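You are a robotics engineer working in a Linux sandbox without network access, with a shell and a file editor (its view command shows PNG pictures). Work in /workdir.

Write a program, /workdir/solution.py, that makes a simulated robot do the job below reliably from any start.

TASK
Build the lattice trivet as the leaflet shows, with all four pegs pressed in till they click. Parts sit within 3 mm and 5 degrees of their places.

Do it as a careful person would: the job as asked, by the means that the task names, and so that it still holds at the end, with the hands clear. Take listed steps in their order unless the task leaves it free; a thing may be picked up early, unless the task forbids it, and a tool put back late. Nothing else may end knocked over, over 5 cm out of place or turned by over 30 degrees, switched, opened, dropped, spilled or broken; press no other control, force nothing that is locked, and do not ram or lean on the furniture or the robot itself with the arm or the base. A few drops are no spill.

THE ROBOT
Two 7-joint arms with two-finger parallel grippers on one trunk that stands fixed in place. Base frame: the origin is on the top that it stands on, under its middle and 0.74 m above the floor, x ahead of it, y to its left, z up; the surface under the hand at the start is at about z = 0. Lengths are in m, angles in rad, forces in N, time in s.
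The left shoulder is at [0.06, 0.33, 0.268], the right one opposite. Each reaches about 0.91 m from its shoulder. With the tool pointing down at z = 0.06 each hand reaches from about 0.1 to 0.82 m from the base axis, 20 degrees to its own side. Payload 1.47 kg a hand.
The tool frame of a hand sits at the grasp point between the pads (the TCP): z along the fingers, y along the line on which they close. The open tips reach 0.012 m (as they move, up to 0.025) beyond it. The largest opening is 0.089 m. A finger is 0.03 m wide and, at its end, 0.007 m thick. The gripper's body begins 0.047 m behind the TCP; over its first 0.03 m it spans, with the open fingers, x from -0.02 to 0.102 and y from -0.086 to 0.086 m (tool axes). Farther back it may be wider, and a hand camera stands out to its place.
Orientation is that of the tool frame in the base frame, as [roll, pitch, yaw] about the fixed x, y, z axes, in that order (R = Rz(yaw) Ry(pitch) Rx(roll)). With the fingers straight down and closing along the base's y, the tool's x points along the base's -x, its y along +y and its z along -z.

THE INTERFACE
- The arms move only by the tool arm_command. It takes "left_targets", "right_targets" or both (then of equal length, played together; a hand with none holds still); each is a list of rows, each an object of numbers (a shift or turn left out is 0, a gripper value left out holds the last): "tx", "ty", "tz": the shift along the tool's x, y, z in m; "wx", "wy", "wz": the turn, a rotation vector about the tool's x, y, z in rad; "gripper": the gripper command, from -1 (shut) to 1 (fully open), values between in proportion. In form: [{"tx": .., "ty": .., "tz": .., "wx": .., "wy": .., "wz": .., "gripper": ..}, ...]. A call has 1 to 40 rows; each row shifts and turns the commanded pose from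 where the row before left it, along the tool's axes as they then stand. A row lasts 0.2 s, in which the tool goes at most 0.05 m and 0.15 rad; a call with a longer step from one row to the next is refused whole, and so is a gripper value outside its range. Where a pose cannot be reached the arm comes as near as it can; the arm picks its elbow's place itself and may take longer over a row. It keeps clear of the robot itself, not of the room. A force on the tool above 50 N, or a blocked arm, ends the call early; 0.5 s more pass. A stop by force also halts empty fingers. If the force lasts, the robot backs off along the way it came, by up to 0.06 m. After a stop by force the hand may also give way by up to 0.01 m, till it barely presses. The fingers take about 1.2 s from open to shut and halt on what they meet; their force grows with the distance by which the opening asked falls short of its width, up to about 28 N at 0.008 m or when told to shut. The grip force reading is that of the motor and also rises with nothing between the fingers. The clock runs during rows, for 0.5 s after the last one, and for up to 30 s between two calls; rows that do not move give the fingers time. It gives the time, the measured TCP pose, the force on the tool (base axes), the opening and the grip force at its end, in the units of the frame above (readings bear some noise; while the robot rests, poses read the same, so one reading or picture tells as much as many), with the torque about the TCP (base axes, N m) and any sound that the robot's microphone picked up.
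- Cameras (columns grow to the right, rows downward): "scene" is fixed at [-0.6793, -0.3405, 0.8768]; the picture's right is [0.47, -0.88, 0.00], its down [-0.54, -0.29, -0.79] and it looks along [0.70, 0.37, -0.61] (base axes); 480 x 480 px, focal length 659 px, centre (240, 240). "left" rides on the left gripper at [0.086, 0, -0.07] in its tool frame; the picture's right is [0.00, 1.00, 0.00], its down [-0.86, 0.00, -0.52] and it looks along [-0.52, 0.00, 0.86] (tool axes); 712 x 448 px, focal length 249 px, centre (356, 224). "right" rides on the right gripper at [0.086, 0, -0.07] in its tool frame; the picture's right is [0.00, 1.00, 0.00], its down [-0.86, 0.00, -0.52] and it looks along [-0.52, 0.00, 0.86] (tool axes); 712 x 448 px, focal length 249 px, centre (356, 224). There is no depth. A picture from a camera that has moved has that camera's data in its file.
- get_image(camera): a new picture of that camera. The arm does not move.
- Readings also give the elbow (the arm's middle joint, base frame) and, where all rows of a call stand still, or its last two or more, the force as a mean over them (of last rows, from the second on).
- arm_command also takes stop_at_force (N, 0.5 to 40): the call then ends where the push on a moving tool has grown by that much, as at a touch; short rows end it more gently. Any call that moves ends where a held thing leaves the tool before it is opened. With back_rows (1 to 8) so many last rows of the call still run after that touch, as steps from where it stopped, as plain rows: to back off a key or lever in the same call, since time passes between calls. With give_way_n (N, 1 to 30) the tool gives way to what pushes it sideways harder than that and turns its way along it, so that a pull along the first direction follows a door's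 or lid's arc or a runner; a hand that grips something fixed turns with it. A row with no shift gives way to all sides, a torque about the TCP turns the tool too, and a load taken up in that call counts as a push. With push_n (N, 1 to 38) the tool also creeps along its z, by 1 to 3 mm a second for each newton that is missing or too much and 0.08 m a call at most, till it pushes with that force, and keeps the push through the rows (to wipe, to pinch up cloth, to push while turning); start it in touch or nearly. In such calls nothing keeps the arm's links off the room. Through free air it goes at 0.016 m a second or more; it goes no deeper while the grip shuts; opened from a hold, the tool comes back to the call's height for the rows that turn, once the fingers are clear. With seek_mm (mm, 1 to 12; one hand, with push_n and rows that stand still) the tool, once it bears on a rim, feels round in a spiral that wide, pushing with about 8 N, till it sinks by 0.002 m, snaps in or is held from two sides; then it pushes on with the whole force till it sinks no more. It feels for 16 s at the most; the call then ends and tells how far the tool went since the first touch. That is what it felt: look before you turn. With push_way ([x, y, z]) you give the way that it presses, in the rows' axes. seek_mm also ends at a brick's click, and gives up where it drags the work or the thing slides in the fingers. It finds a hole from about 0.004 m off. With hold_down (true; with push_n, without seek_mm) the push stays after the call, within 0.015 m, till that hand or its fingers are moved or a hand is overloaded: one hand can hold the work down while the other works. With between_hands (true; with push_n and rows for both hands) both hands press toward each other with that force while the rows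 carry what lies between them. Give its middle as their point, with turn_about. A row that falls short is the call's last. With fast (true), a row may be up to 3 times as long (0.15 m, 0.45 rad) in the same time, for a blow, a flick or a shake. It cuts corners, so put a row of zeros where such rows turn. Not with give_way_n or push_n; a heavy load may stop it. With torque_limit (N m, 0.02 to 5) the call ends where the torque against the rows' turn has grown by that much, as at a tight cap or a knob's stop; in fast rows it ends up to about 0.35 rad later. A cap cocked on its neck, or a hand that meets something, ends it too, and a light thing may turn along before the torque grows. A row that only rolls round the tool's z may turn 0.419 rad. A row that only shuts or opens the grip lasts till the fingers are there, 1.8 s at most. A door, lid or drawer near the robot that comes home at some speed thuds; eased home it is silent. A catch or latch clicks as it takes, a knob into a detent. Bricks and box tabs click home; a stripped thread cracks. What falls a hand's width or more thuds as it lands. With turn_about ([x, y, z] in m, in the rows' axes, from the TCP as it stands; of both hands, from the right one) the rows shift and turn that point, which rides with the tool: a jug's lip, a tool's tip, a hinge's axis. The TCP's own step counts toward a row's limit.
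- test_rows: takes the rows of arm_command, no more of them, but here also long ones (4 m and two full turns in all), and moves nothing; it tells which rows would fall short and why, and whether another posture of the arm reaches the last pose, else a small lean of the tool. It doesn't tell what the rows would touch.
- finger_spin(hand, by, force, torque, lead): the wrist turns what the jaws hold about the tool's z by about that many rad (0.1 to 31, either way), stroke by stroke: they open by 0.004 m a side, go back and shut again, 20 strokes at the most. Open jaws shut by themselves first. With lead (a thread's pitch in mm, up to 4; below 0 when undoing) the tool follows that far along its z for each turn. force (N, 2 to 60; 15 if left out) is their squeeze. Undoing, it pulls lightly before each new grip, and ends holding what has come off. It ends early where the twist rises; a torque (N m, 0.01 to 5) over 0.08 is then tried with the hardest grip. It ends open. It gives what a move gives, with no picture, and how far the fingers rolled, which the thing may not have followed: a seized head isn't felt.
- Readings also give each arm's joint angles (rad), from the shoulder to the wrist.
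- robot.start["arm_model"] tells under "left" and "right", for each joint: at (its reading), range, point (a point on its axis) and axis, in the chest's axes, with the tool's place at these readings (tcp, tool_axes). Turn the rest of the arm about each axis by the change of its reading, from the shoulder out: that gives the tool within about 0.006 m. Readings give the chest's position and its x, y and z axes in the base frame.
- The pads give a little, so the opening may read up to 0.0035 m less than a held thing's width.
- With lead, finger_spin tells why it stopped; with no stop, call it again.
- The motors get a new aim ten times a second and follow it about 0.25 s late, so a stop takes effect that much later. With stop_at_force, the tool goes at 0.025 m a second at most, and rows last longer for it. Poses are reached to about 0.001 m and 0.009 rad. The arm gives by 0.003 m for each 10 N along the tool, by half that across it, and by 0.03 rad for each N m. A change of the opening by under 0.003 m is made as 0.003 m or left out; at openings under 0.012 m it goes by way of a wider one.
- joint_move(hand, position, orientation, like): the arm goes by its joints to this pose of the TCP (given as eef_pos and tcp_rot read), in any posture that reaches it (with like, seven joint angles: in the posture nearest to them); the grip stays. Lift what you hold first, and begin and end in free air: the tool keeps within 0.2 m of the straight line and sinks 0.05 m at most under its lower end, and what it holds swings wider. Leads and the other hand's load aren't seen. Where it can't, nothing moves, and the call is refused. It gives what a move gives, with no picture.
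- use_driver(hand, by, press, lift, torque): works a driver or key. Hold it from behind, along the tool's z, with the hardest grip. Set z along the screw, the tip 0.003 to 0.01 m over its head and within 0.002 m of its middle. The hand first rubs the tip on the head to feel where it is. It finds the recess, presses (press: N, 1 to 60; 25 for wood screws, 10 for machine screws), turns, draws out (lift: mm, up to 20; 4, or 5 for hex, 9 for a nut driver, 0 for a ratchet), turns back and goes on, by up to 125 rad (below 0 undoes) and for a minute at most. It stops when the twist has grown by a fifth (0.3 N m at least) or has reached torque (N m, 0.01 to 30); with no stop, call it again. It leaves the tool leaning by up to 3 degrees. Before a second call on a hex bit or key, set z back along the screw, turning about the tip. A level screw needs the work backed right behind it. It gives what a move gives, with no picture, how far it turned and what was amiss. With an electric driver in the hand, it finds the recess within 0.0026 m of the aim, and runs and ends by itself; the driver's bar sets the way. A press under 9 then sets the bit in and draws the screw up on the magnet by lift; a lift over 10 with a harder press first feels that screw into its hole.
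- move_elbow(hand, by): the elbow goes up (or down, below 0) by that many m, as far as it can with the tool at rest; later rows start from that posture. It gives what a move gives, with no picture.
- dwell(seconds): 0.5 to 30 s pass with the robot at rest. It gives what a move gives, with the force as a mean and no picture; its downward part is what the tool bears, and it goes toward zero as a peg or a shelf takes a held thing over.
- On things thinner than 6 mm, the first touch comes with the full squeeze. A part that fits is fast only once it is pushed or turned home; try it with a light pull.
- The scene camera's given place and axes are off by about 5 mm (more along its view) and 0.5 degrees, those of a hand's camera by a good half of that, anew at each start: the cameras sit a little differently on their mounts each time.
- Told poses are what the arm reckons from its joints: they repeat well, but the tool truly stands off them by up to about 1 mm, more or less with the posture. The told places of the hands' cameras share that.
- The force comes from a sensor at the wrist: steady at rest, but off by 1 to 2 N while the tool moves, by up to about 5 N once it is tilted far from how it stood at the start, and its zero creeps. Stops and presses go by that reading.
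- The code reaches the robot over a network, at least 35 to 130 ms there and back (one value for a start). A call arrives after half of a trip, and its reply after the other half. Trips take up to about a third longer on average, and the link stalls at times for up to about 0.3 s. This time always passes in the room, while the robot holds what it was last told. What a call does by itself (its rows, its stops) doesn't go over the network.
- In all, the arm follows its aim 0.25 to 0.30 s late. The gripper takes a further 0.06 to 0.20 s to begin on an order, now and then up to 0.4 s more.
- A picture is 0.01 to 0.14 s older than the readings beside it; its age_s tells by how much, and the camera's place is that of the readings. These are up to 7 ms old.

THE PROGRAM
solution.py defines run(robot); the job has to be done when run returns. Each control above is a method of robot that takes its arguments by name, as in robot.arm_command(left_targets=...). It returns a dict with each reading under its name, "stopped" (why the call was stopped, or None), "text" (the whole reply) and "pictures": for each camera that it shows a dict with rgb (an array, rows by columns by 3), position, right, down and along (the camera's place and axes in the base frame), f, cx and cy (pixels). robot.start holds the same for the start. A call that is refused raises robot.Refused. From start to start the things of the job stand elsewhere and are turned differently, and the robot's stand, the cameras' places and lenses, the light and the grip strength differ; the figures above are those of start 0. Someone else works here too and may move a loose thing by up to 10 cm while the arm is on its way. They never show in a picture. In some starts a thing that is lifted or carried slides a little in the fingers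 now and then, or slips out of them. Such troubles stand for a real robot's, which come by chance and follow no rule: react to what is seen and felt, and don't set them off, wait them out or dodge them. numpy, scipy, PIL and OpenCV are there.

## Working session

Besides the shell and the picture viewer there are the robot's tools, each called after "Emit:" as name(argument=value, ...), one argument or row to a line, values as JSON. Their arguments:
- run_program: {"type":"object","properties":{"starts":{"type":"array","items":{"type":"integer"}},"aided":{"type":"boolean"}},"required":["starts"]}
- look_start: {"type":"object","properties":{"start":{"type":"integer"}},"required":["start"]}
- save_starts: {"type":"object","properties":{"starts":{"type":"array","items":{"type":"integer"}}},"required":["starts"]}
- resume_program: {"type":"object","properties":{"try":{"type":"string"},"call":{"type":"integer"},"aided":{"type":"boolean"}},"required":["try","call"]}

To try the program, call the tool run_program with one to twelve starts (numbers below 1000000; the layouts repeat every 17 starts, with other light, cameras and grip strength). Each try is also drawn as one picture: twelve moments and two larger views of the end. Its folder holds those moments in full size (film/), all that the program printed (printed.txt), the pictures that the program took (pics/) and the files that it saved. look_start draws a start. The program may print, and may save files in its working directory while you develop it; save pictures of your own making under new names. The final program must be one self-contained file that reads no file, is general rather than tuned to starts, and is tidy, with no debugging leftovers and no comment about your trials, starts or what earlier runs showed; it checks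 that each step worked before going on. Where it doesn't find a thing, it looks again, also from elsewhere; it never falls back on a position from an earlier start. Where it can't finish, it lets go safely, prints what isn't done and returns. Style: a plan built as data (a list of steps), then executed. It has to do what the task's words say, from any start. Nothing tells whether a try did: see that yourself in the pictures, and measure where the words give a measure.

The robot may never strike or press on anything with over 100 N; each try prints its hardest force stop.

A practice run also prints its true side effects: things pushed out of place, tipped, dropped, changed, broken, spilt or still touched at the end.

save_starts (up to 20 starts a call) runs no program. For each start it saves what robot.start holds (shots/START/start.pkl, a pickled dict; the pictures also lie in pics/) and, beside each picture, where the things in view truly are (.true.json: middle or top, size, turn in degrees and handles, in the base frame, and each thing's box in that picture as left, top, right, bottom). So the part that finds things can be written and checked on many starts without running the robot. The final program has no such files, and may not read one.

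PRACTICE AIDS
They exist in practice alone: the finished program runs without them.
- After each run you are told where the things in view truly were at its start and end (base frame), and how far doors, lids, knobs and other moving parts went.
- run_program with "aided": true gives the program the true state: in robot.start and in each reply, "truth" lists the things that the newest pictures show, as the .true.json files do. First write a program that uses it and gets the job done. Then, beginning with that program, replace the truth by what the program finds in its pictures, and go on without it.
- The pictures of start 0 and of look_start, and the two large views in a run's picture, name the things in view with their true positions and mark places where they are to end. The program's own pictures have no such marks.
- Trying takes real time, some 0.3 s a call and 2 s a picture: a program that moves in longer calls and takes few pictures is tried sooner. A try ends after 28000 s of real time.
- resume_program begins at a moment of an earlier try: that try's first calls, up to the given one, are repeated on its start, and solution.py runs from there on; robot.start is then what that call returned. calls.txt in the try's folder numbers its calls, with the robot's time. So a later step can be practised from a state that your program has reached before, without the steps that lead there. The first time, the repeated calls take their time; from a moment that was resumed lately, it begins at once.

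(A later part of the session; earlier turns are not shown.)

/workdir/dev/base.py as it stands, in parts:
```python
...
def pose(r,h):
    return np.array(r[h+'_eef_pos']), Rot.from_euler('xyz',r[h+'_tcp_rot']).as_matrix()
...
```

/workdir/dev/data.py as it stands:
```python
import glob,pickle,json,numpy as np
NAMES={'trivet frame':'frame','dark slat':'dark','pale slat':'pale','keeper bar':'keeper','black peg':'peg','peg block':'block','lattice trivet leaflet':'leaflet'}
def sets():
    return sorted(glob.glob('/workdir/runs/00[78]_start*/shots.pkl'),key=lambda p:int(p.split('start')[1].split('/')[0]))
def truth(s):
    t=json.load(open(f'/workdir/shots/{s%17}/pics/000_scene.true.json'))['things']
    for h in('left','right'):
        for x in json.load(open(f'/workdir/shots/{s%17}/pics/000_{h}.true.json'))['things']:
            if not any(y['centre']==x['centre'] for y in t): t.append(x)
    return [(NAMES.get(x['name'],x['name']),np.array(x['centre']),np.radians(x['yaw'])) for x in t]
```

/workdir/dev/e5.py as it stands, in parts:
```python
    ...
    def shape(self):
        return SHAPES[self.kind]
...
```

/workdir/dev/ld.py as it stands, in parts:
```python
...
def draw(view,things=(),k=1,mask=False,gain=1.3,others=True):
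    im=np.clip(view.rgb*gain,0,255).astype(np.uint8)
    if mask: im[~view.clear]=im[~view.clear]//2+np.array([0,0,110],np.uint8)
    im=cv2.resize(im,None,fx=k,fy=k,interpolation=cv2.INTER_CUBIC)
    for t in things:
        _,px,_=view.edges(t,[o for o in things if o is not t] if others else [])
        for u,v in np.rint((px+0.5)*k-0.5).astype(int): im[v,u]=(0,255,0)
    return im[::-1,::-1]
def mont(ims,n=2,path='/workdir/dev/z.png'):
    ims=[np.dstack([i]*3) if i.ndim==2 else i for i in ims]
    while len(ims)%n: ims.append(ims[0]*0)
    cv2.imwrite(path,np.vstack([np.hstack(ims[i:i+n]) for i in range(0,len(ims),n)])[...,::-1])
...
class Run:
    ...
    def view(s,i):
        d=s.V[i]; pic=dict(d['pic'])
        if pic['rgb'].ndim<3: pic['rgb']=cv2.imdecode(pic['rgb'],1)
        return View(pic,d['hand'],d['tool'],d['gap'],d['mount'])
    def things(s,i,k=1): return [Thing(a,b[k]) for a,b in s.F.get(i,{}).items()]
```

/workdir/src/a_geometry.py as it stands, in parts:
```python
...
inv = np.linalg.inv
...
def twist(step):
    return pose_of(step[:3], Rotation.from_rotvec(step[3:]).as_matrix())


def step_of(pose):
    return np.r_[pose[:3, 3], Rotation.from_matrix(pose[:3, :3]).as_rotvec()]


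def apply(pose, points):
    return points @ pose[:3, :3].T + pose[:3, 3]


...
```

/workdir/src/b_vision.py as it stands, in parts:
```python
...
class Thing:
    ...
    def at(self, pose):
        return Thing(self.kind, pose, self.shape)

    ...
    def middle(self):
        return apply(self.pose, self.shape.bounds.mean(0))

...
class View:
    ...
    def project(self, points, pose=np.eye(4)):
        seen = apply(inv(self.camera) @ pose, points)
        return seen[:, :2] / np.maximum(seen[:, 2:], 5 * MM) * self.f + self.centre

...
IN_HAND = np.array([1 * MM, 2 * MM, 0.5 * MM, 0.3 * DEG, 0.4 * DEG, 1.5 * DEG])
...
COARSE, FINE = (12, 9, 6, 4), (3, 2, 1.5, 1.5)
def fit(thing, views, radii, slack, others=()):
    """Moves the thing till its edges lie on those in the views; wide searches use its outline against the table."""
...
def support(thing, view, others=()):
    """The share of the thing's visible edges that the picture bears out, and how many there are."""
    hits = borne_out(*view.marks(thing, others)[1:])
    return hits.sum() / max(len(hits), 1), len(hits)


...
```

```bash
cd /workdir; cat dev/lg.sh; cat dev/ld.py | head -80; grep -n "SLID\|TROUBLE" runs/050_start111/printed.txt | cut -c1-200 | head -30
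```

```text
#!/bin/sh
# usage: lg.sh RUNGLOB [pattern]
d=$(ls -d /workdir/runs/$1 /workdir/runs/$1* 2>/dev/null | head -1)
grep -E "${2:-.}" $d/log.txt | grep -vE "${3:-jump|plan}" | cut -c1-${4:-170}
import sys,glob; sys.path.insert(0,'/workdir/dev')
for _f in sorted(glob.glob('/workdir/src/[a-y]_*.py')): exec(compile(open(_f).read(),_f,'exec'))
from data import *
import time,os
np.set_printoptions(precision=2,suppress=True,linewidth=170)
def mkview(d):
    h=d['hand']; r=d['read']
    return View(d['pic'],pose_of(r[h+'_eef_pos'],Rotation.from_euler('xyz',r[h+'_tcp_rot']).as_matrix()),r[h+'_finger_gap'])
def draw(view,things=(),k=1,mask=False,gain=1.3,others=True):
    im=np.clip(view.rgb*gain,0,255).astype(np.uint8)
    if mask: im[~view.clear]=im[~view.clear]//2+np.array([0,0,110],np.uint8)
    im=cv2.resize(im,None,fx=k,fy=k,interpolation=cv2.INTER_CUBIC)
    for t in things:
        _,px,_=view.edges(t,[o for o in things if o is not t] if others else [])
        for u,v in np.rint((px+0.5)*k-0.5).astype(int): im[v,u]=(0,255,0)
    return im[::-1,::-1]
def mont(ims,n=2,path='/workdir/dev/z.png'):
    ims=[np.dstack([i]*3) if i.ndim==2 else i for i in ims]
    while len(ims)%n: ims.append(ims[0]*0)
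    cv2.imwrite(path,np.vstack([np.hstack(ims[i:i+n]) for i in range(0,len(ims),n)])[...,::-1])
VERB=[True]
def note(*a):
    if VERB[0]: print(*a)
spy=lambda *a:""
class Run:
    def __init__(s,d):
        d=sorted(glob.glob(f'/workdir/runs/{d}*'))[0]; s.dir=d
        if os.path.exists(d+'/views.pkl'): s.V,s.F=pickle.load(open(d+'/views.pkl','rb')); return
        s.F=pickle.load(open(d+'/fits.pkl','rb')); s.V=[]; f=open(d+'/views2.pkl','rb')
        while f.peek(1): s.V.append(pickle.load(f))
    def job(s,name,call=None):
        d=pickle.load(open(s.dir+'/states.pkl','rb'))[name]; T=lambda t: t and Thing(t[0],t[1],ROLLED[t[0]][t[2]] if t[2:] and t[2] else None)
        job=Job.__new__(Job); job.arms={}; job.room=Room(); job.views=[]; job.tried=[]; job.bumps=0
        for h in HANDS:
            a=job.arms[h]=Arm.__new__(Arm); a.hand=h; a.aim=a.pose=d['arms'][h][0]; a.mount=d['arms'][h][1]; a.held=T(d['arms'][h][2]); a.gap=.02
            a.joints=job.room.stance(h,a.aim)[1]
        job.room.bounds,job.room.leaflet,job.frame,job.working=d['bounds'],T(d['leaflet']),T(d['frame']),job.arms[d['working']]
        job.loose,job.filled,job.done=[T(t) for t in d['loose']],{p:d['filled'][p.name] for p in PLACES if p.name in d['filled']},d['done']
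        return job
    def view(s,i):
        d=s.V[i]; pic=dict(d['pic'])
        if pic['rgb'].ndim<3: pic['rgb']=cv2.imdecode(pic['rgb'],1)
        return View(pic,d['hand'],d['tool'],d['gap'],d['mount'])
    def things(s,i,k=1): return [Thing(a,b[k]) for a,b in s.F.get(i,{}).items()]
```

```bash
cd /workdir; grep -h "SLID" -A1 runs/04[4-8]_*/printed.txt runs/050_*/printed.txt | cut -c1-220 | head -120
```

```text
(no output)
```

```bash
cd /workdir; ls runs/050_start111; grep -h "SLID" -A1 runs/04[4-8]_*/log.txt runs/050_*/log.txt | cut -c1-200 | head -120
```

```text
calls.txt
film
film.png
fits.pkl
log.txt
pics
printed.txt
solution.py
states.pkl
views2.pkl
[19|532] SLID (0.24, 200)
[19|532] held (0.92, 196) [  0.45   0.43 -10.25   1.2  129.69   3.14] 17.2 T[-3.  0.  1.] tilt 8
--
[61|474] SLID (0.51, 111)
[61|474] held (0.95, 122) [   4.68    0.07   -9.46   -0.85 -116.41    1.49] 17 
--
[62|481] SLID (0.59, 122)
[62|481] held (0.99, 125) [ -0.07   0.4   -4.6   -0.19 -87.14  -5.77] 17 
--
[22|135] SLID (0.57, 168)
[22|135] held (0.81, 174) [ -0.45  -0.06  -5.18  -0.38 -10.26   2.98] 9.2 
--
[61|481] SLID (0.25, 202)
[61|481] held (0.79, 196) [ -0.06   0.43  -9.98   1.37 138.95  12.41] 17.3 
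--
[62|488] SLID (0.41, 174)
[62|488] held (0.83, 191) [-2.1   0.42 -5.41  2.07 83.23  6.67] 17.3 
--
[45|260] SLID (0.58, 163)
[45|260] held (0.92, 160) [-1.37  0.11 -0.86  2.9  92.45 -0.29] 8.8 
--
[66|352] SLID (0.62, 164)
[66|352] held (0.89, 166) [-1.41  0.02  0.85  2.05 99.69 -0.11] 8.8 
--
[84|467] SLID (0.67, 140)
[84|467] held (0.9, 147) [-0.58 -0.2  -3.23 -1.04 78.26 -3.28] 8.8 
--
[39|285] SLID (0.6, 161)
[39|285] held (0.86, 152) [-0.21  0.1  -2.28  0.53 74.42  1.34] 8.8 
--
[66|467] SLID (0.45, 150)
[66|467] held (0.88, 164) [ -4.13   0.29 -14.39  -0.97 179.67   4.48] 9.1 
--
[73|545] SLID (0.45, 143)
[73|545] held (0.97, 143) [  1.81  -0.15  -3.73  -0.99 -97.43   6.84] 17.7 
--
[32|234] SLID (0.57, 160)
[32|234] held (0.9, 174) [-0.64  0.04 -5.12  0.18 -0.86 -0.51] 8.9 
--
[73|569] SLID (0.54, 134)
[73|569] held (0.87, 150) [  2.11  -0.61  -9.92  -0.99 -93.93   6.33] 17.3 T[-2.  1.  1.] tilt 7
--
[184|1124] SLID (0.67, 63)
[184|1124] held (0.89, 61) [ -5.4    0.07   1.59   0.94 -25.14   0.11] 14.8 T[ 7. -0. -2.] tilt 2
--
[51|311] SLID (0.68, 120)
[51|311] held (0.9, 126) [ -0.51  -0.02  -9.87  -0.64 105.84  -0.62] 8.7 T[-3.  0.  2.] tilt 7
--
[177|1074] SLID (0.45, 140)
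[177|1074] held (0.97, 147) [   3.09   -0.33   -5.74   -1.28 -141.57    8.45] 17.3 T[-3.  1.  1.] tilt 9
```

```bash
cd /workdir; cat src/z_dev.py; cat dev/res.sh
```

```text
# ---- development only
import pickle, time, traceback, resource
np.set_printoptions(precision=2, suppress=True, linewidth=200, legacy='1.25')
_LOG, _VIEWS, _FITS = [], [], {}
def note(*a):
    open('log.txt', 'a').write(f"[{len(_VIEWS)}|{_CALLS[0]}] " + " ".join(f"{x:.4g}" if isinstance(x, float) else str(tuple(round(v, 2) for v in x)) if isinstance(x, tuple) else str(x) for x in a) + "\n")
_CALLS = [0]
class _Spy:
    def __init__(s, r): s._r = r; s.truth = None
    def __getattr__(s, k):
        f = getattr(s._r, k)
        if k in ('start', 'Refused'): return f
        def g(**kw):
            _CALLS[0] += 1
            r = f(**kw)
            if k == 'get_image': s.pic = r['pictures'][kw['camera']]; s.truth = r.get('truth')
            elif k != 'test_rows':
                x = {a: b for a, b in r.items() if not a.startswith(('left', 'right', 'chest', 'stop')) and a not in ('time', 'stopped', 'text', 'pictures', 'truth')}
                if x or (r.get('stopped') and 'stop_at_force' not in kw): note('   !', k, (r.get('stopped') or '')[:110], x or '')
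            elif 'every row is in reach' not in r['text'] and 'another posture' not in r['text']: note('   test', r['text'][-170:])
            return r
        return g
_NAMES = dict(dark='dark slat', pale='pale slat', keeper='keeper bar', peg='black peg', frame='trivet frame')
def spy(part, view):
    truth = _VIEWS[view.n]['truth']
    if not truth: return ''
    c = apply(part.pose, part.shape.bounds.mean(0))
    ts = [t for t in truth if t.get('name') == _NAMES[part.kind]]
    if not ts: return 'T?'
    t = min(ts, key=lambda t: np.linalg.norm(np.array(t['centre']) - c))
    return f"T{np.round(part.pose[:3, :3].T @ (np.array(t['centre']) - c) * 1e3, 0)} tilt {t.get('tilt')}"
_look, _fit, _run = Arm.look, fit, run
def _l(s):
    v = _look(s); v.n = len(_VIEWS)
    pic = dict(s.robot.pic); pic['rgb'] = cv2.imencode('.png', pic['rgb'])[1]
    pickle.dump(dict(pic=pic, truth=s.robot.truth, tool=s.pose, gap=s.gap, hand=s.hand, mount=s.mount), open('views2.pkl', 'ab'))
    _VIEWS.append(dict(truth=s.robot.truth)); return v
Arm.look = _l
def fit(thing, views, *a, **k):
    t = _fit(thing, views, *a, **k)
    for v in views: _FITS.setdefault(v.n, {})[t.kind] = (thing.pose, t.pose)
    return t
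RESUME = None
_STATES = {}
def _dump(job):
    T = lambda t: t and (t.kind, t.pose, t.shape.roll)
    return dict(arms={h: (a.aim, a.mount, T(a.held)) for h, a in job.arms.items()}, bounds=job.room.bounds, leaflet=T(job.room.leaflet), frame=T(job.frame),
                working=job.working and job.working.hand, loose=[T(t) for t in job.loose], filled={p.name: q for p, q in job.filled.items()}, done=set(job.done), clicked={p.name for p in job.clicked}, call=_CALLS[0])
def dev_start(job):
    if RESUME:
        d = pickle.load(open(RESUME[0], 'rb'))[RESUME[1]]; T = lambda t: t and Thing(t[0], t[1], ROLLED[t[0]][t[2]] if t[2:] and t[2] else None); _CALLS[0] += d['call']
        for h, a in job.arms.items(): a.aim, a.mount, a.held = d['arms'][h][0], d['arms'][h][1], T(d['arms'][h][2])
        job.room.bounds, job.room.leaflet, job.frame, job.working = d['bounds'], T(d['leaflet']), T(d['frame']), job.arms[d['working']]
        job.loose, job.filled, job.done = [T(t) for t in d['loose']], {p: d['filled'][p.name] for p in PLACES if p.name in d['filled']}, d['done']
        job.clicked = {p for p in PLACES if p.name in d.get('clicked', ())}
        if RESUME[1].startswith('recover'): job.recover()
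STOP = None
_lay = Job.lay
def _lay2(job, place):
    if getattr(job, 'lay_off', 0): job.lay_off = False; return
    _lay(job, place)
PLAN[:] = [(n, _lay2 if a is _lay else a, x) for n, a, x in PLAN]
def _save():
    pickle.dump(_FITS, open('fits.pkl', 'wb')); pickle.dump(_STATES, open('states.pkl', 'wb'))
def dev_step(job, name):
    if name == STOP: raise SystemError('stop')
    if CHAOS == 'swing' and name == 'lay keeper 1' and name not in _STATES:
        for k, a in zip(KEEPERS, (-4.5, 6)):
            p = Place('x', 'keeper', k.pose @ shift(-.086) @ spin(2, a * DEG) @ shift(.086)); job.put_in(p); del job.filled[p]
            job.filled[k] = k.pose; job.done.add(k.name)
        _STATES[name] = _dump(job); job.lay_off = True
    name += str(sum(k.startswith('clear up') for k in _STATES)) * (name == 'clear up')
    note("STEP", name); _STATES.setdefault(name, _dump(job)); _save()
_recover = Job.recover
def _rec(job):
    name = f"recover{sum(k.startswith('recover') for k in _STATES)}"; note("STEP", name); _STATES[name] = _dump(job); _save(); _recover(job)
Job.recover = _rec
CHAOS = None
_pick = Job.pick
_RNG = []
def _chaos_pick(job, carry):
    _pick(job, carry)
    if not CHAOS or CHAOS == 'swing' or carry.source.astray: return
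    if isinstance(CHAOS, tuple):
        arm, n = carry.arm, sum(k in job.filled for k in KEEPERS)
        if carry.source.kind != 'keeper' or n in _RNG or not carry.goals: return
        _RNG.append(n); angle, gap = CHAOS[n]
        for angle in (angle, angle + 180, angle + 90, angle + 270):
            spot = job.frame.pose @ spin(2, angle * DEG) @ shift(0.005, (95 + 8.6 + gap) * MM, (23 if angle % 180 else 13) * MM)
            spot = job.visit(arm, 'keeper', spot, inv(arm.held.pose))
            if spot is not None: break
        arm.move(spot @ inv(arm.held.pose))
        note("CHAOS", arm.load().middle * 1e3); arm.grip(arm.gap + 0.006); arm.rise(0.05); arm.grip(0)
        raise Trouble("chaos")
    if not _RNG: _RNG.append(np.random.default_rng(int(abs(job.frame.pose[0, 3]) * 1e7)))
    rng, arm = _RNG[0], carry.arm
    if isinstance(CHAOS, list):
        if CHAOS[0] is None or CHAOS[0][0] != carry.source.kind: return
        _, u, roll, side = CHAOS.pop(0); CHAOS.append(None)
    else:
        if rng.random() > CHAOS.get(carry.source.kind, 0) or not carry.goals: return
        u, roll, side = rng.uniform(0, 1.1), rng.uniform(-30, 30), rng.normal() * 0.01
    goal = carry.goals[0] if carry.goals else job.frame.pose
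    way = [carry.start @ twist(step_of(inv(carry.start) @ goal) * min(u, 1))][0] @ shift(0, side)
    way = upright(at_height(way, 0))
    if job.travel(arm, way @ inv(arm.held.pose), job.headway + 0.004):
        arm.move(arm.aim @ shift(z=0.025) @ spin(0, roll * DEG) @ shift(z=-0.025))
    note("CHAOS", carry.source.kind, u, roll, arm.load().middle * 1e3)
    arm.grip(arm.gap + 0.012); arm.grip(0)
    raise Trouble("chaos")
Job.pick = _chaos_pick
def run(robot):
    t0 = time.time()
    try: _run(_Spy(robot))
    except Exception: note(traceback.format_exc()); print(traceback.format_exc()[-300:])
    _save()
    print('real', round(time.time() - t0), 'views', len(_VIEWS), 'MB', resource.getrusage(0).ru_maxrss // 1024, 'cpu', round(time.process_time()))
#!/bin/sh
# usage: res.sh RUN "step name" [chaos] -> builds solution.py resuming at that step, prints the call number
cd /workdir; d=$(ls -d /workdir/runs/$1 /workdir/runs/$1* 2>/dev/null | head -1); sh build.sh
python - "$d" "$2" "${3:-None}" "${4:-}" <<'PY'
import sys,pickle
d,n,c,stop=sys.argv[1:]; s=open('solution.py').read().replace("CHAOS = None",f"CHAOS = {c}").replace("STOP = None",f"STOP = {stop!r}")
if n!='-':
    s=s.replace("RESUME = None",f"RESUME = ({d+'/states.pkl'!r}, {n!r})"); print(d.split('/')[-1], pickle.load(open(d+'/states.pkl','rb'))[n]['call'])
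open('solution.py','w').write(s)
PY
```

```bash
cd /workdir; grep -n "" runs/050_start111/log.txt | sed -n '/CHAOS peg/,$p' | grep -v "jump\|plan" | cut -c1-190 | tail -70
```

```text
662:[175|1066]    stray [0.4  0.57 0.66] 2.047 0 [278.18 -41.4   17.41] 158 107.3
663:[175|1066]    stray [0.28 0.73 0.76] -4.588 0 [270.79 -47.24   7.05] 109.3 -173
664:[175|1066] hunt peg 0.9229 0 [270.82 -47.46   6.56] 77.46 T[1. 0. 0.] tilt 76
668:[178|1075]    stray [0.7  0.87 0.95] 0.4343 0 [270.9  -47.32   6.72] 77.01 17.82
669:[178|1075]    stray [0.72 0.88 0.95] 0.42 0 [270.89 -47.32   6.72] 77.21 17.8
670:[178|1075]    stray [0.72 0.87 0.95] 0.4664 0 [270.93 -47.31   6.73] 76.87 17.84
671:[178|1075]    stray [0.73 0.88 0.95] 0.4114 0 [270.9  -47.32   6.71] 77.17 17.8
672:[178|1075]    stray [0.26 0.33 1.  ] -1.108 0 [273.9  -44.23  14.34] 146.1 167.8
673:[178|1075]    stray [0.2  0.58 0.64] -6.832 0 [271.74 -47.26   6.23] 118.1 -179.8
674:[178|1075]    stray [0.1  0.52 0.64] -3.257 0 [272.55 -45.64   9.44] 115.7 -179.3
675:[178|1075]    stray [0.73 0.87 0.95] 0.5307 0 [270.99 -47.29   6.74] 76.34 17.93
676:[178|1075]    stray [0.46 0.66 0.8 ] -4.608 0 [271.95 -47.82   4.46] 60.91 23.98
677:[178|1075]    stray [0.18 0.47 0.49] 0.3256 0 [282.95 -49.51  15.6 ] 140.9 -54.68
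678:[178|1075] hunt peg 0.8962 0 [270.9  -47.32   6.71] 77.17 T[1. 0. 0.] tilt 76
679:[178|1075] found True {} ['peg']
680:[178|1075] STEP clear up6
683:[179|1081] see peg 0.6768 [-0.35  0.04 -0.2  -5.18 -4.77 -0.  ] 3.681
684:[179|1086] grip 15.2 [ 0.24 -0.59 -0.48 -1.68  1.14 -1.88]
685:[180|1089] held (0.82, 62) [ 0.09  0.49 -0.3   0.07  0.19 -0.  ] 15.2 T[ 1. -0.  0.] tilt 76
688:[181|1095] held (0.85, 62) [-0.23  0.02 -0.19 -0.28 -0.57 -0.  ] 15.2 T[ 1. -0.  1.] tilt 76
689:[181|1098] put away [-0.93  0.04  0.03 -3.23 -1.17  0.71] [-0.1  0.2 -0.5]
695:[182|1109] see peg 0.6979 [ -0.09  -1.35   0.54  34.54 -18.07   0.03] 2.812
696:[182|1114] grip 14.8 [-0.46 -0.25 -0.17  1.17 -3.08  1.08]
697:[183|1117] held (0.63, 63) [-0.72  0.8   0.07  0.4  -0.34  0.  ] 14.8 T[ 1. -1. -1.] tilt 77
701:[184|1124] SLID (0.67, 63)
702:[184|1124] held (0.89, 61) [ -5.4    0.07   1.59   0.94 -25.14   0.11] 14.8 T[ 7. -0. -2.] tilt 2
703:[184|1124] block 0.8854 [ 0.11 -0.52 -0.36 -2.68  2.12 -2.27]
704:[184|1127] put away [-0.08 -0.08 16.4   4.16 -0.11  0.63] [-0.2  0.  -0.3]
705:[184|1131] put away [ 0.    0.13 16.2   4.16 -0.11  0.63] [-0.3  0.3 -0.4]
706:[184|1135] put away [-0.47 -0.4  16.29  4.16 -0.11  0.63] [ 0.1  0.6 -0.5]
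707:[184|1139] put away [ 0.52 -0.33 15.51  4.16 -0.11  0.63] [ 0.   0.3 -1. ]
708:[184|1143] put away [ 0.13 -0.19 16.29  4.16 -0.11  0.63] [ 0.1  0.6 -0.5]
709:[184|1143] TROUBLE the peg does not go into its block 
710:[184|1143] STEP recover6
711:[185|1146] refind 0 [ 0. -0. -0.  0. -0.  0.]
713:[186|1151] held (0.75, 61) [-0.07 -0.03 -0.15  0.91  0.34 -0.  ] 14.4 T[ 7. -0. -1.] tilt 2
714:[186|1151] block 1 [-1.78 -0.37  0.56 -0.03  0.98  7.09]
715:[186|1154] put away [-0.27  0.01 15.51  1.02 -2.86 -0.72] [ 0.5  0.2 -0.1]
716:[186|1158] put away [ 0.09  0.3  15.51  1.02 -2.86 -0.72] [ 0.   0.4 -0.1]
717:[186|1162] put away [ 0.57 -0.19 15.6   0.86 -2.86 -1.83] [ 0.1  0.2 -0.3]
718:[186|1166] put away [ 0.02 -0.2  14.4   0.04 -1.86 -2.38] [ 0.2  0.2 -0.9]
719:[186|1170] put away [ 0.41 -0.24 15.6   1.02 -2.86 -0.72] [ 0.4  0.  -0.3]
720:[186|1170] TROUBLE the peg does not go into its block 
721:[186|1170] STEP recover7
722:[187|1173] refind 0 [ 0. -0. -0.  0. -0.  0.]
724:[188|1178] held (0.75, 61) [ 0.   -0.03 -0.01  0.91  0.37 -0.  ] 14.4 T[ 7. -2. -2.] tilt 2
725:[188|1178] block 0.9814 [-0.05 -0.31 -0.37 -0.12  1.36  1.63]
726:[188|1181] put away [ 0.07 -0.55 16.08  1.09 -3.5  -2.91] [ 0.3  0.3 -0.6]
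727:[188|1185] put away [ 0.11 -0.15 16.06  0.94 -2.5  -4.01] [ 0.1  0.3 -0.1]
728:[188|1189] put away [-0.35 -0.25 15.96  1.77 -2.5  -2.46] [ 0.4  0.4 -0.5]
729:[188|1193] put away [-0.29 -0.3  14.24  0.94 -0.5  -3.02] [ 0.3  0.2 -1.3]
730:[188|1197] put away [ 0.1  -0.3  16.07  1.77 -3.5  -2.45] [ 0.4  0.1 -0.7]
731:[188|1197] TROUBLE the peg does not go into its block 
732:[188|1197] STEP recover8
733:[189|1200] refind 0 [ 0. -0. -0.  0. -0.  0.]
735:[190|1205] held (0.74, 61) [ 0.07 -0.02 -0.02  0.55  0.61 -0.  ] 14.4 T[ 7. -1. -1.] tilt 2
736:[190|1205] block 0.9937 [-0.51  0.38  0.25  0.32  0.44 -1.01]
737:[190|1208] put away [ 0.01  0.06 15.7   2.47 -1.89 -2.34] [ 0.3  0.3 -0.3]
738:[190|1212] put away [-0.03 -0.42 15.7   1.48 -1.89 -3.  ] [ 0.1  0.4 -0.2]
739:[190|1216] put away [ 0.27  0.26 15.7   1.49 -1.89 -2.  ] [ 0.1  0.2 -0.5]
740:[190|1220] put away [-0.12 -0.29 13.69  1.49 -0.89 -3.  ] [ 0.4  0.1 -1. ]
741:[190|1224] put away [ 0.19 -0.12 15.6   2.47 -1.89 -1.34] [ 0.2  0.1 -0.4]
742:[190|1224] TROUBLE the peg does not go into its block 
744:[191|1231] held (0.72, 61) [-0.06  0.   -0.04  0.24  0.64  0.  ] 14.4 T[ 6. -1. -2.] tilt 2
745:[191|1231] block 1 [-1.28 -0.26  0.07 -0.07  1.92 -1.74]
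746:[191|1234] put away [ 0.11  0.1  15.61  1.73 -2.24 -0.25] [ 0.1  0.1 -0.4]
747:[191|1238] put away [ 0.27  0.06 15.51  2.56 -2.24  0.31] [0.1 0.6 0. ]
748:[191|1242] put away [-0.29 -0.15 15.69  2.56 -1.24  0.31] [ 0.1  0.  -0.2]
749:[191|1246] put away [ 0.34 -0.37 14.3   2.56 -1.24  0.31] [ 0.1  0.3 -1. ]
750:[191|1250] put away [ 0.65 -0.11 15.4   2.71 -2.25 -0.59] [-0.1  0.1 -0.2]
```

```bash
cd /workdir; cat src/b_vision.py
```

```text
# ---------------------------------------------------------------- pictures

def tip_reach(gap):
    """How far the fingertips stand beyond the TCP at an opening."""
    return np.interp(gap, np.array([0, 13, 22, 31, 44, 89]) * MM, np.array([24.1, 25.2, 25.1, 24.8, 23.6, 12.2]) * MM)


def finger_boxes(gap):
    """Generous boxes round the fingers, in the tool's frame."""
    half, tip = gap / 2 / MM, tip_reach(gap) / MM
    return np.array([box(-wide, wide, s * (half + inner), s * (half + outer), top, low)
                     for s in (-1, 1) for wide, inner, outer, top, low in
                     ((16, -1, 10, -50, tip + 1.5), (10, 2, 14, -50, tip - 8), (17, 2, 22, -50, tip - 30),
                      (18, 5, 45, -50, tip - 55))])


@functools.cache
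def finger_points(gap):
    """Points all over the outside of the fingers, in the tool's frame."""
    boxes = finger_boxes(gap)
    points = np.vstack([grid_in(bounds, 5 * MM) for bounds in boxes])
    return points[box_distance(boxes, points) > -0.5 * MM]


# The robot's own fixed parts: where the arms stand, the trunk between them, and their columns.
BASES = {"left": np.array([0.06, 0.33]), "right": np.array([0.06, -0.33])}
STAND = np.array([box(-50, 50, -25, 25, 0, 45), box(-25, 25, -50, 50, 0, 45), box(-40, 40, -40, 40, 0, 65),
                  box(-30, 30, -30, 30, 0, 110), box(-90, 80, -24, 24, 88, 115), box(-90, 30, -36, 36, 88, 115),
                  box(-60, 20, -22, 22, 110, 300), box(-130, -10, -22, 22, 300, 700)])
COLUMNS = np.array([box(15, 105, y - 45, y + 45, 0, 270) for y in (-330, 330)])


@dataclass(eq=False)
class Thing:
    """A shape at a pose."""
    kind: str
    pose: np.ndarray
    shape: Shape = None

    def __post_init__(self):
        self.shape = self.shape or SHAPES[self.kind]

    def at(self, pose):
        return Thing(self.kind, pose, self.shape)

    @property
    def middle(self):
        return apply(self.pose, self.shape.bounds.mean(0))

    @property
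    def top(self):
        return apply(self.pose, corners(self.shape.bounds))[:, 2].max()

    @property
    def astray(self):
        """Whether a loose part lies otherwise than it came: rolled over, tilted or on top of something."""
        height, play = (PEG_IN_BLOCK, 2.3 * MM) if self.kind == "peg" else (0, 4.5 * MM)
        return self.shape.roll > 0 or self.pose[2, 2] < np.cos(3 * DEG) or abs(self.pose[2, 3] - height) > play

    def distance(self, points):
        return box_distance(self.shape.boxes, apply(inv(self.pose), points))

    def rolled(self, quarters):
        """The same bar, described with another of its long faces as its underside."""
        shape = ROLLED[self.kind][(self.shape.roll + quarters) % len(ROLLED[self.kind])]
        move = shift(z=self.shape.size[2] / 2) @ spin(0, -quarters * np.pi / 2) @ shift(z=-shape.size[2] / 2)
        return Thing(self.kind, self.pose @ move, shape)

    def alike(self, pose):
        """The same part as it lies, described by a pose that may be turned end for end."""
        mirrored = self.shape.roll % 2 and pose[:3, 0] @ self.pose[:3, 0] < 0
        return (self.rolled(2) if mirrored else self).at(pose)

    def righted(self):
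        """The same part, described with its y axis most nearly level; a bar's z axis up, a peg's x axis down."""
        if self.kind == "peg":
            return self.at(self.pose @ spin(2, np.arctan2(-self.pose[2, 1], -self.pose[2, 0])))
        return max(map(self.rolled, range(4)), key=lambda bar: bar.pose[2, 2])


class View:
    """A hand camera's picture, prepared for measuring."""

    def __init__(self, picture, hand, tool, gap, mount):
        self.rgb = picture["rgb"]
        self.image = cv2.GaussianBlur(self.rgb.astype(np.float32), (0, 0), 0.6)
        self.shade = -self.image.mean(2)
        self.hand, self.tool, self.gap, self.f = hand, tool, gap, picture["f"]
        self.centre = np.array([picture["cx"], picture["cy"]]) - 0.5
        self.size = np.array(self.rgb.shape[1::-1])
        warmth = cv2.GaussianBlur(np.log((self.image[..., 0] + 4) / (self.image[..., 2] + 4)), (0, 0), 0.7)
        self.remount(mount)
        calm = np.where(self.clear, cv2.blur(warmth, (7, 7)), 9).astype(np.float32)
        table = cv2.blur(cv2.morphologyEx(calm, cv2.MORPH_OPEN, np.ones((91, 91))).clip(max=1), (31, 31))
        self.wood = np.clip((warmth - table - 0.12) / 0.16, 0, 1)

    def remount(self, mount):
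        """Sets the camera's pose in the tool's frame, and masks the gripper."""
        self.camera = self.tool @ mount
        self.clear = ~self.paint([corners(b) for b in finger_boxes(self.gap)], self.tool)
        self.clear[-32:] = False

    def project(self, points, pose=np.eye(4)):
        seen = apply(inv(self.camera) @ pose, points)
        return seen[:, :2] / np.maximum(seen[:, 2:], 5 * MM) * self.f + self.centre

    def paint(self, hulls, pose):
        mask = np.zeros(self.size[::-1], np.uint8)
        for hull in hulls:
            outline = cv2.convexHull((self.project(hull, pose).clip(-3e4, 3e4) * 16).astype(np.int32))
            cv2.fillConvexPoly(mask, outline, 1, shift=4)
        return mask > 0

    def in_sight(self, pixels):
        u, v = np.rint(pixels).clip(0, self.size - 1).astype(int).T
        return ((pixels > 3) & (pixels < self.size - 4)).all(1) & self.clear[v, u]

    def hidden(self, points, things):
        """Which points (base frame) the robot's stand or the given things hide."""
        eye = self.camera[:3, 3]
        covered = behind(np.vstack([STAND, COLUMNS]), eye, points)
        for thing in things:
            back = inv(thing.pose)
            near = behind(thing.shape.bounds[None], apply(back, eye), apply(back, points))
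            covered[near] |= behind(thing.shape.boxes, apply(back, eye), apply(back, points[near]))
        return covered

    def edges(self, thing, others):
        """The thing's visible edge samples: their points, pixels and normals in the picture."""
        points, tangents = thing.shape.edges(apply(inv(thing.pose), self.camera[:3, 3]))
        pixels = self.project(points, thing.pose)
        seen = self.in_sight(pixels) & ~self.hidden(apply(thing.pose, points), others)
        points, pixels = points[seen], pixels[seen]
        along = self.project(points + tangents[seen] * 0.1 * MM, thing.pose) - pixels
        return points, pixels, along[:, ::-1] * (-1, 1) / (np.linalg.norm(along, axis=1, keepdims=True) + 1e-9)

    def outline(self, thing, others):
        """The edge samples on the thing's silhouette, with their normals pointing out."""
        points, pixels, normals = self.edges(thing, others)
        mask = self.paint(thing.shape.hulls(), thing.pose).astype(np.float32)
        side = sample(mask, pixels - 2 * normals) - sample(mask, pixels + 2 * normals)
        rim = np.abs(side) > 0.7
        return points[rim], pixels[rim], normals[rim] * np.sign(side[rim])[:, None]

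    def marks(self, thing, others, wide=False):
        """The edge samples by which to find a thing, the layer that shows them, and the least step that counts."""
        if thing.shape.black:
            return *self.outline(thing, others), self.shade, 5
        return (*self.outline(thing, others), self.wood, 0.12) if wide else (*self.edges(thing, others), self.image, 4)


def sample(image, pixels):
    if pixels.size == 0:
        return np.zeros(pixels.shape[:-1] + image.shape[2:])
    grid = pixels.reshape(len(pixels), -1, 2).astype(np.float32)
    values = cv2.remap(image, grid[..., 0], grid[..., 1], cv2.INTER_LINEAR, borderMode=cv2.BORDER_REPLICATE)
    return values.reshape(pixels.shape[:-1] + image.shape[2:])


def find_edges(image, pixels, normals, radius):
    """Offset and strength of the edge across each pixel: any edge in a colour image, a fall in a plain one."""
    steps = np.arange(-radius - 1, radius + 1.01, 0.5)
    line = pixels[:, None] + steps[:, None] * normals[:, None]
    aside = (normals[:, ::-1] * (-1, 1))[:, None]
    values = sum(sample(image, line + k * aside) for k in (-1, 0, 1)) / 3
    fall = values[:, :-2] - values[:, 2:]
    strength = np.linalg.norm(fall, axis=2) if fall.ndim == 3 else fall
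    steps = steps[1:-1]
    best = (strength * np.exp(-0.5 * (steps / radius) ** 2)).argmax(1).clip(1, len(steps) - 2)
    before, peak, after = (strength[np.arange(len(best)), best + k] for k in (-1, 0, 1))
    fine = np.clip(0.5 * (before - after) / np.minimum(before - 2 * peak + after, -1e-6), -1, 1)
    return steps[best] + 0.5 * fine, peak


# How far a pose may be off before a fit: x, y, z, roll, pitch, yaw in the thing's own axes.
ON_TABLE = np.array([20 * MM, 20 * MM, 1 * MM, 0.2 * DEG, 0.2 * DEG, 10 * DEG])
AFLOAT = np.array([20 * MM, 20 * MM, 5 * MM, 1 * DEG, 1 * DEG, 10 * DEG])
LEVEL = np.array([3 * MM, 3 * MM, 0.5 * MM, 0.2 * DEG, 0.2 * DEG, 3 * DEG])
IN_HAND = np.array([1 * MM, 2 * MM, 0.5 * MM, 0.3 * DEG, 0.4 * DEG, 1.5 * DEG])
TUMBLED = np.array([3 * MM, 3 * MM, 3 * MM, 6 * DEG, 6 * DEG, 6 * DEG])
UPRIGHT = np.array([3 * MM, 3 * MM, 0.05 * MM, 0.05 * DEG, 0.05 * DEG, 0.05 * DEG])
COARSE, FINE = (12, 9, 6, 4), (3, 2, 1.5, 1.5)


def fit(thing, views, radii, slack, others=()):
    """Moves the thing till its edges lie on those in the views; wide searches use its outline against the table."""
    step = np.zeros(6)
    for radius in radii:
        now, matches = thing.at(thing.pose @ twist(step)), []
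        for view in views:
            points, pixels, normals, layer, least = view.marks(now, others, radius > FINE[0])
            offsets, strength = find_edges(layer, pixels, normals, radius)
            good = strength > least
            matches.append((view, points[good], (pixels + offsets[:, None] * normals)[good], normals[good]))

        def misses(x):
            pose = thing.pose @ twist(x)
            return np.concatenate([((v.project(p, pose) - q) * n).sum(1) for v, p, q, n in matches])

        scale = radius / 4
        for _ in range(4):
            miss = misses(step)
            slope = np.column_stack([(misses(step + d) - miss) / 1e-6 for d in np.eye(6) * 1e-6])
            weight = 0.2 / (scale ** 2 + miss ** 2)
            step = step - np.linalg.solve(slope.T * weight @ slope + np.diag(slack ** -2.0),
                                          slope.T * weight @ miss + step / slack ** 2)
    return thing.at(thing.pose @ twist(step))


def borne_out(pixels, normals, layer, least):
    offsets, strength = find_edges(layer, pixels, normals, 2)
    return (np.abs(offsets) < 0.7) & (strength > least)


def support(thing, view, others=()):
    """The share of the thing's visible edges that the picture bears out, and how many there are."""
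    hits = borne_out(*view.marks(thing, others)[1:])
    return hits.sum() / max(len(hits), 1), len(hits)


def presence(thing, view, others):
    """The thing's support, lessened where the picture shows edges that it ought to hide."""
    shown = []
    for other in others:
        points, pixels, normals = view.edges(other, [rest for rest in others if rest is not other])
        covered = view.hidden(apply(other.pose, points), [thing])
        shown += list(borne_out(pixels[covered], normals[covered], view.image, 4))
    return support(thing, view, others)[0] - 0.5 * sum(shown) / max(len(shown), 1)


def scan(thing, view, poses, others=()):
    """The thing at that one of many nearby poses where its edges match the picture best."""
    points, _, normals, layer, least = view.marks(thing, others)
    scores = []
    for batch in np.array_split(poses, 1 + len(poses) // 2000):
        pixels = view.project((points @ batch[:, :3, :3].transpose(0, 2, 1) + batch[:, None, :3, 3]).reshape(-1, 3))
        seen = view.in_sight(pixels).reshape(len(batch), -1)
        pixels = pixels.reshape(len(batch), -1, 2)
        fall = sample(layer, pixels - normals) - sample(layer, pixels + normals)
        scores.append((np.tanh((np.linalg.norm(fall, axis=2) if fall.ndim == 3 else fall) / (5 * least)) * seen).sum(1))
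    return thing.at(poses[np.concatenate(scores).argmax()])


def nearby(pose, reach, spacing=MM):
    """Level shifts of a pose."""
    ticks = np.arange(-reach, reach + spacing / 2, spacing)
    return np.array([shift(x, y) for x in ticks for y in ticks]) @ pose
```

```bash
cd /workdir/dev; cat > x15.py <<'EOF'
from ld import *
R=Run('050_start111')
ims=[]
for i in (182,183,185):
    v=R.view(i); print(i,list(R.F.get(i,{}).keys()))
    th=[t for t in R.things(i) if t.kind=='peg']; th0=[t for t in R.things(i,0) if t.kind=='peg']
    c=v.project(th[0].middle[None])[0]
    for t in ([],th):
        im=draw(v,t,4,gain=2.0)[::-1,::-1]
        u,w=(c*4).astype(int)
        ims.append(im[w-180:w+180,u-180:u+180][::-1,::-1])
    print(inv(v.tool)@th[0].pose)
mont([ims[0],ims[2],ims[4],ims[1],ims[3],ims[5]],3)
EOF
python x15.py | head -30
```

```text
182 ['peg']
[[-0.9   0.   -0.43 -0.  ]
 [ 0.    1.   -0.    0.  ]
 [ 0.43 -0.   -0.9   0.05]
 [ 0.    0.    0.    1.  ]]
183 ['peg', 'block']
[[-0.83  0.   -0.56  0.01]
 [ 0.    1.   -0.    0.  ]
 [ 0.56 -0.   -0.83  0.04]
 [ 0.    0.    0.    1.  ]]
185 ['peg', 'block']
[[-0.81 -0.   -0.58  0.01]
 [ 0.    1.   -0.    0.  ]
 [ 0.58 -0.   -0.81  0.04]
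 [ 0.    0.    0.    1.  ]]
```

View /workdir/dev/z.png

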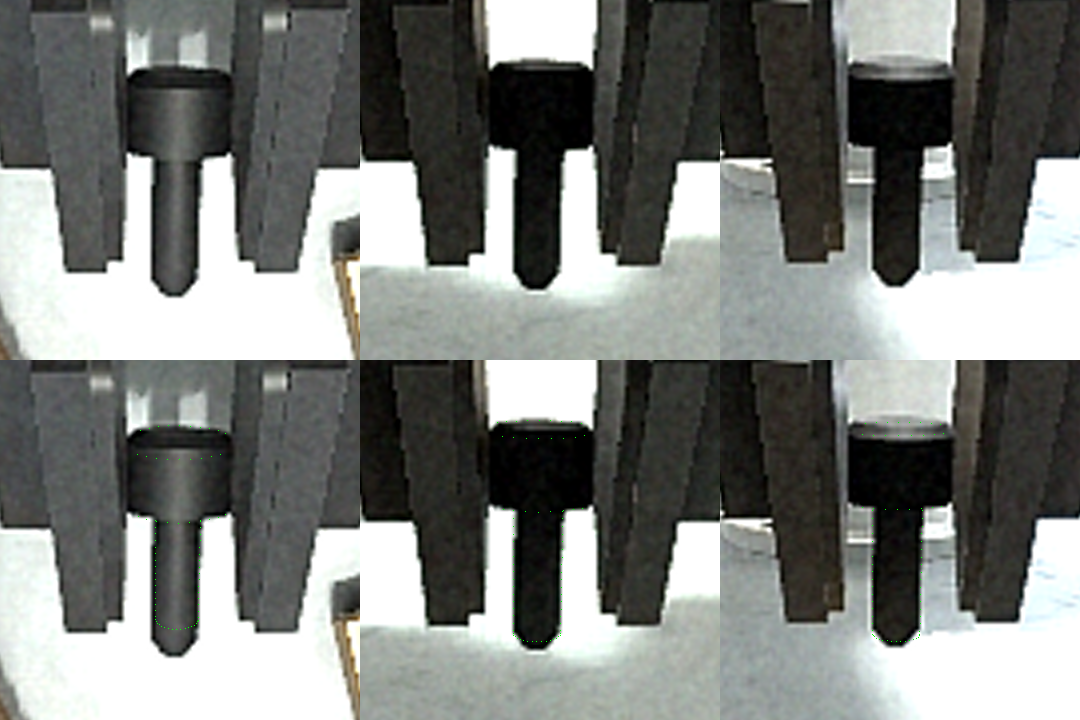

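```bash
cd /workdir/dev; cat > x16.py <<'EOF'
from ld import *
R=Run('050_start111')
v2,v3=R.view(182),R.view(183)
# rebuild 'before' from the logged SLID step
slid=[t for t in R.things(183) if t.kind=='peg'][0]
before=slid.at(slid.pose@inv(twist(np.array([-5.4,0.07,1.59,0.94,-25.14,0.11])*1e-3)))
def truth(t,i):
    tr=R.V[i]['truth']; c=apply(t.pose,t.shape.bounds.mean(0))
    ts=[x for x in tr if x.get('name')=='black peg']; x=min(ts,key=lambda x:np.linalg.norm(np.array(x['centre'])-c))
    return t.pose[:3,:3].T@(np.array(x['centre'])-c)*1e3
print('before',support(before,v3),truth(before,183))
for name,sl,rad in (('tight',IN_HAND,FINE),('loose',IN_HAND*(2,1,3,1,3,1),FINE),('loose2',IN_HAND*(2,1,3,1,3,1),(4,)+FINE),('loose3',IN_HAND*(1,1,4,1,4,1),(4,)+FINE)):
    p=fit(before,[v3],rad,sl)
    print(name,support(p,v3),step_of(inv(before.pose)@p.pose)*1e3,truth(p,183))
    p=fit(p,[v3],rad,sl)
    print(name,'again',support(p,v3),step_of(inv(before.pose)@p.pose)*1e3,truth(p,183))
EOF
python x16.py | head -30
```

```text
before (np.float64(0.6666666666666666), 63) [ 0.76 -0.44  0.13]
tight (np.float64(0.6666666666666666), 63) [-0.5  -0.    0.19  0.59 -0.49  0.  ] [ 1.27 -0.42 -0.06]
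tight again (np.float64(0.6984126984126984), 63) [-1.01  0.    0.34  1.32 -1.25  0.01] [ 1.79 -0.42 -0.22]
loose (np.float64(0.7936507936507936), 63) [ -2.55   0.03   0.93   1.01 -14.71   0.17] [ 3.52 -0.45 -0.85]
loose again (np.float64(0.8870967741935484), 62) [ -4.01   0.06   1.36   2.01 -26.23   0.3 ] [ 5.13 -0.47 -1.36]
loose2 (np.float64(0.8095238095238095), 63) [ -2.56   0.03   0.94   1.03 -14.75   0.17] [ 3.53 -0.45 -0.86]
loose2 again (np.float64(0.8870967741935484), 62) [ -4.     0.06   1.36   2.03 -26.28   0.31] [ 5.12 -0.47 -1.36]
loose3 (np.float64(0.6666666666666666), 63) [ -0.75  -0.01   0.4    0.67 -12.47   0.1 ] [ 1.69 -0.42 -0.29]
loose3 again (np.float64(0.8095238095238095), 63) [ -1.7    0.02   0.92   1.59 -36.07   0.36] [ 2.98 -0.43 -0.89]
```

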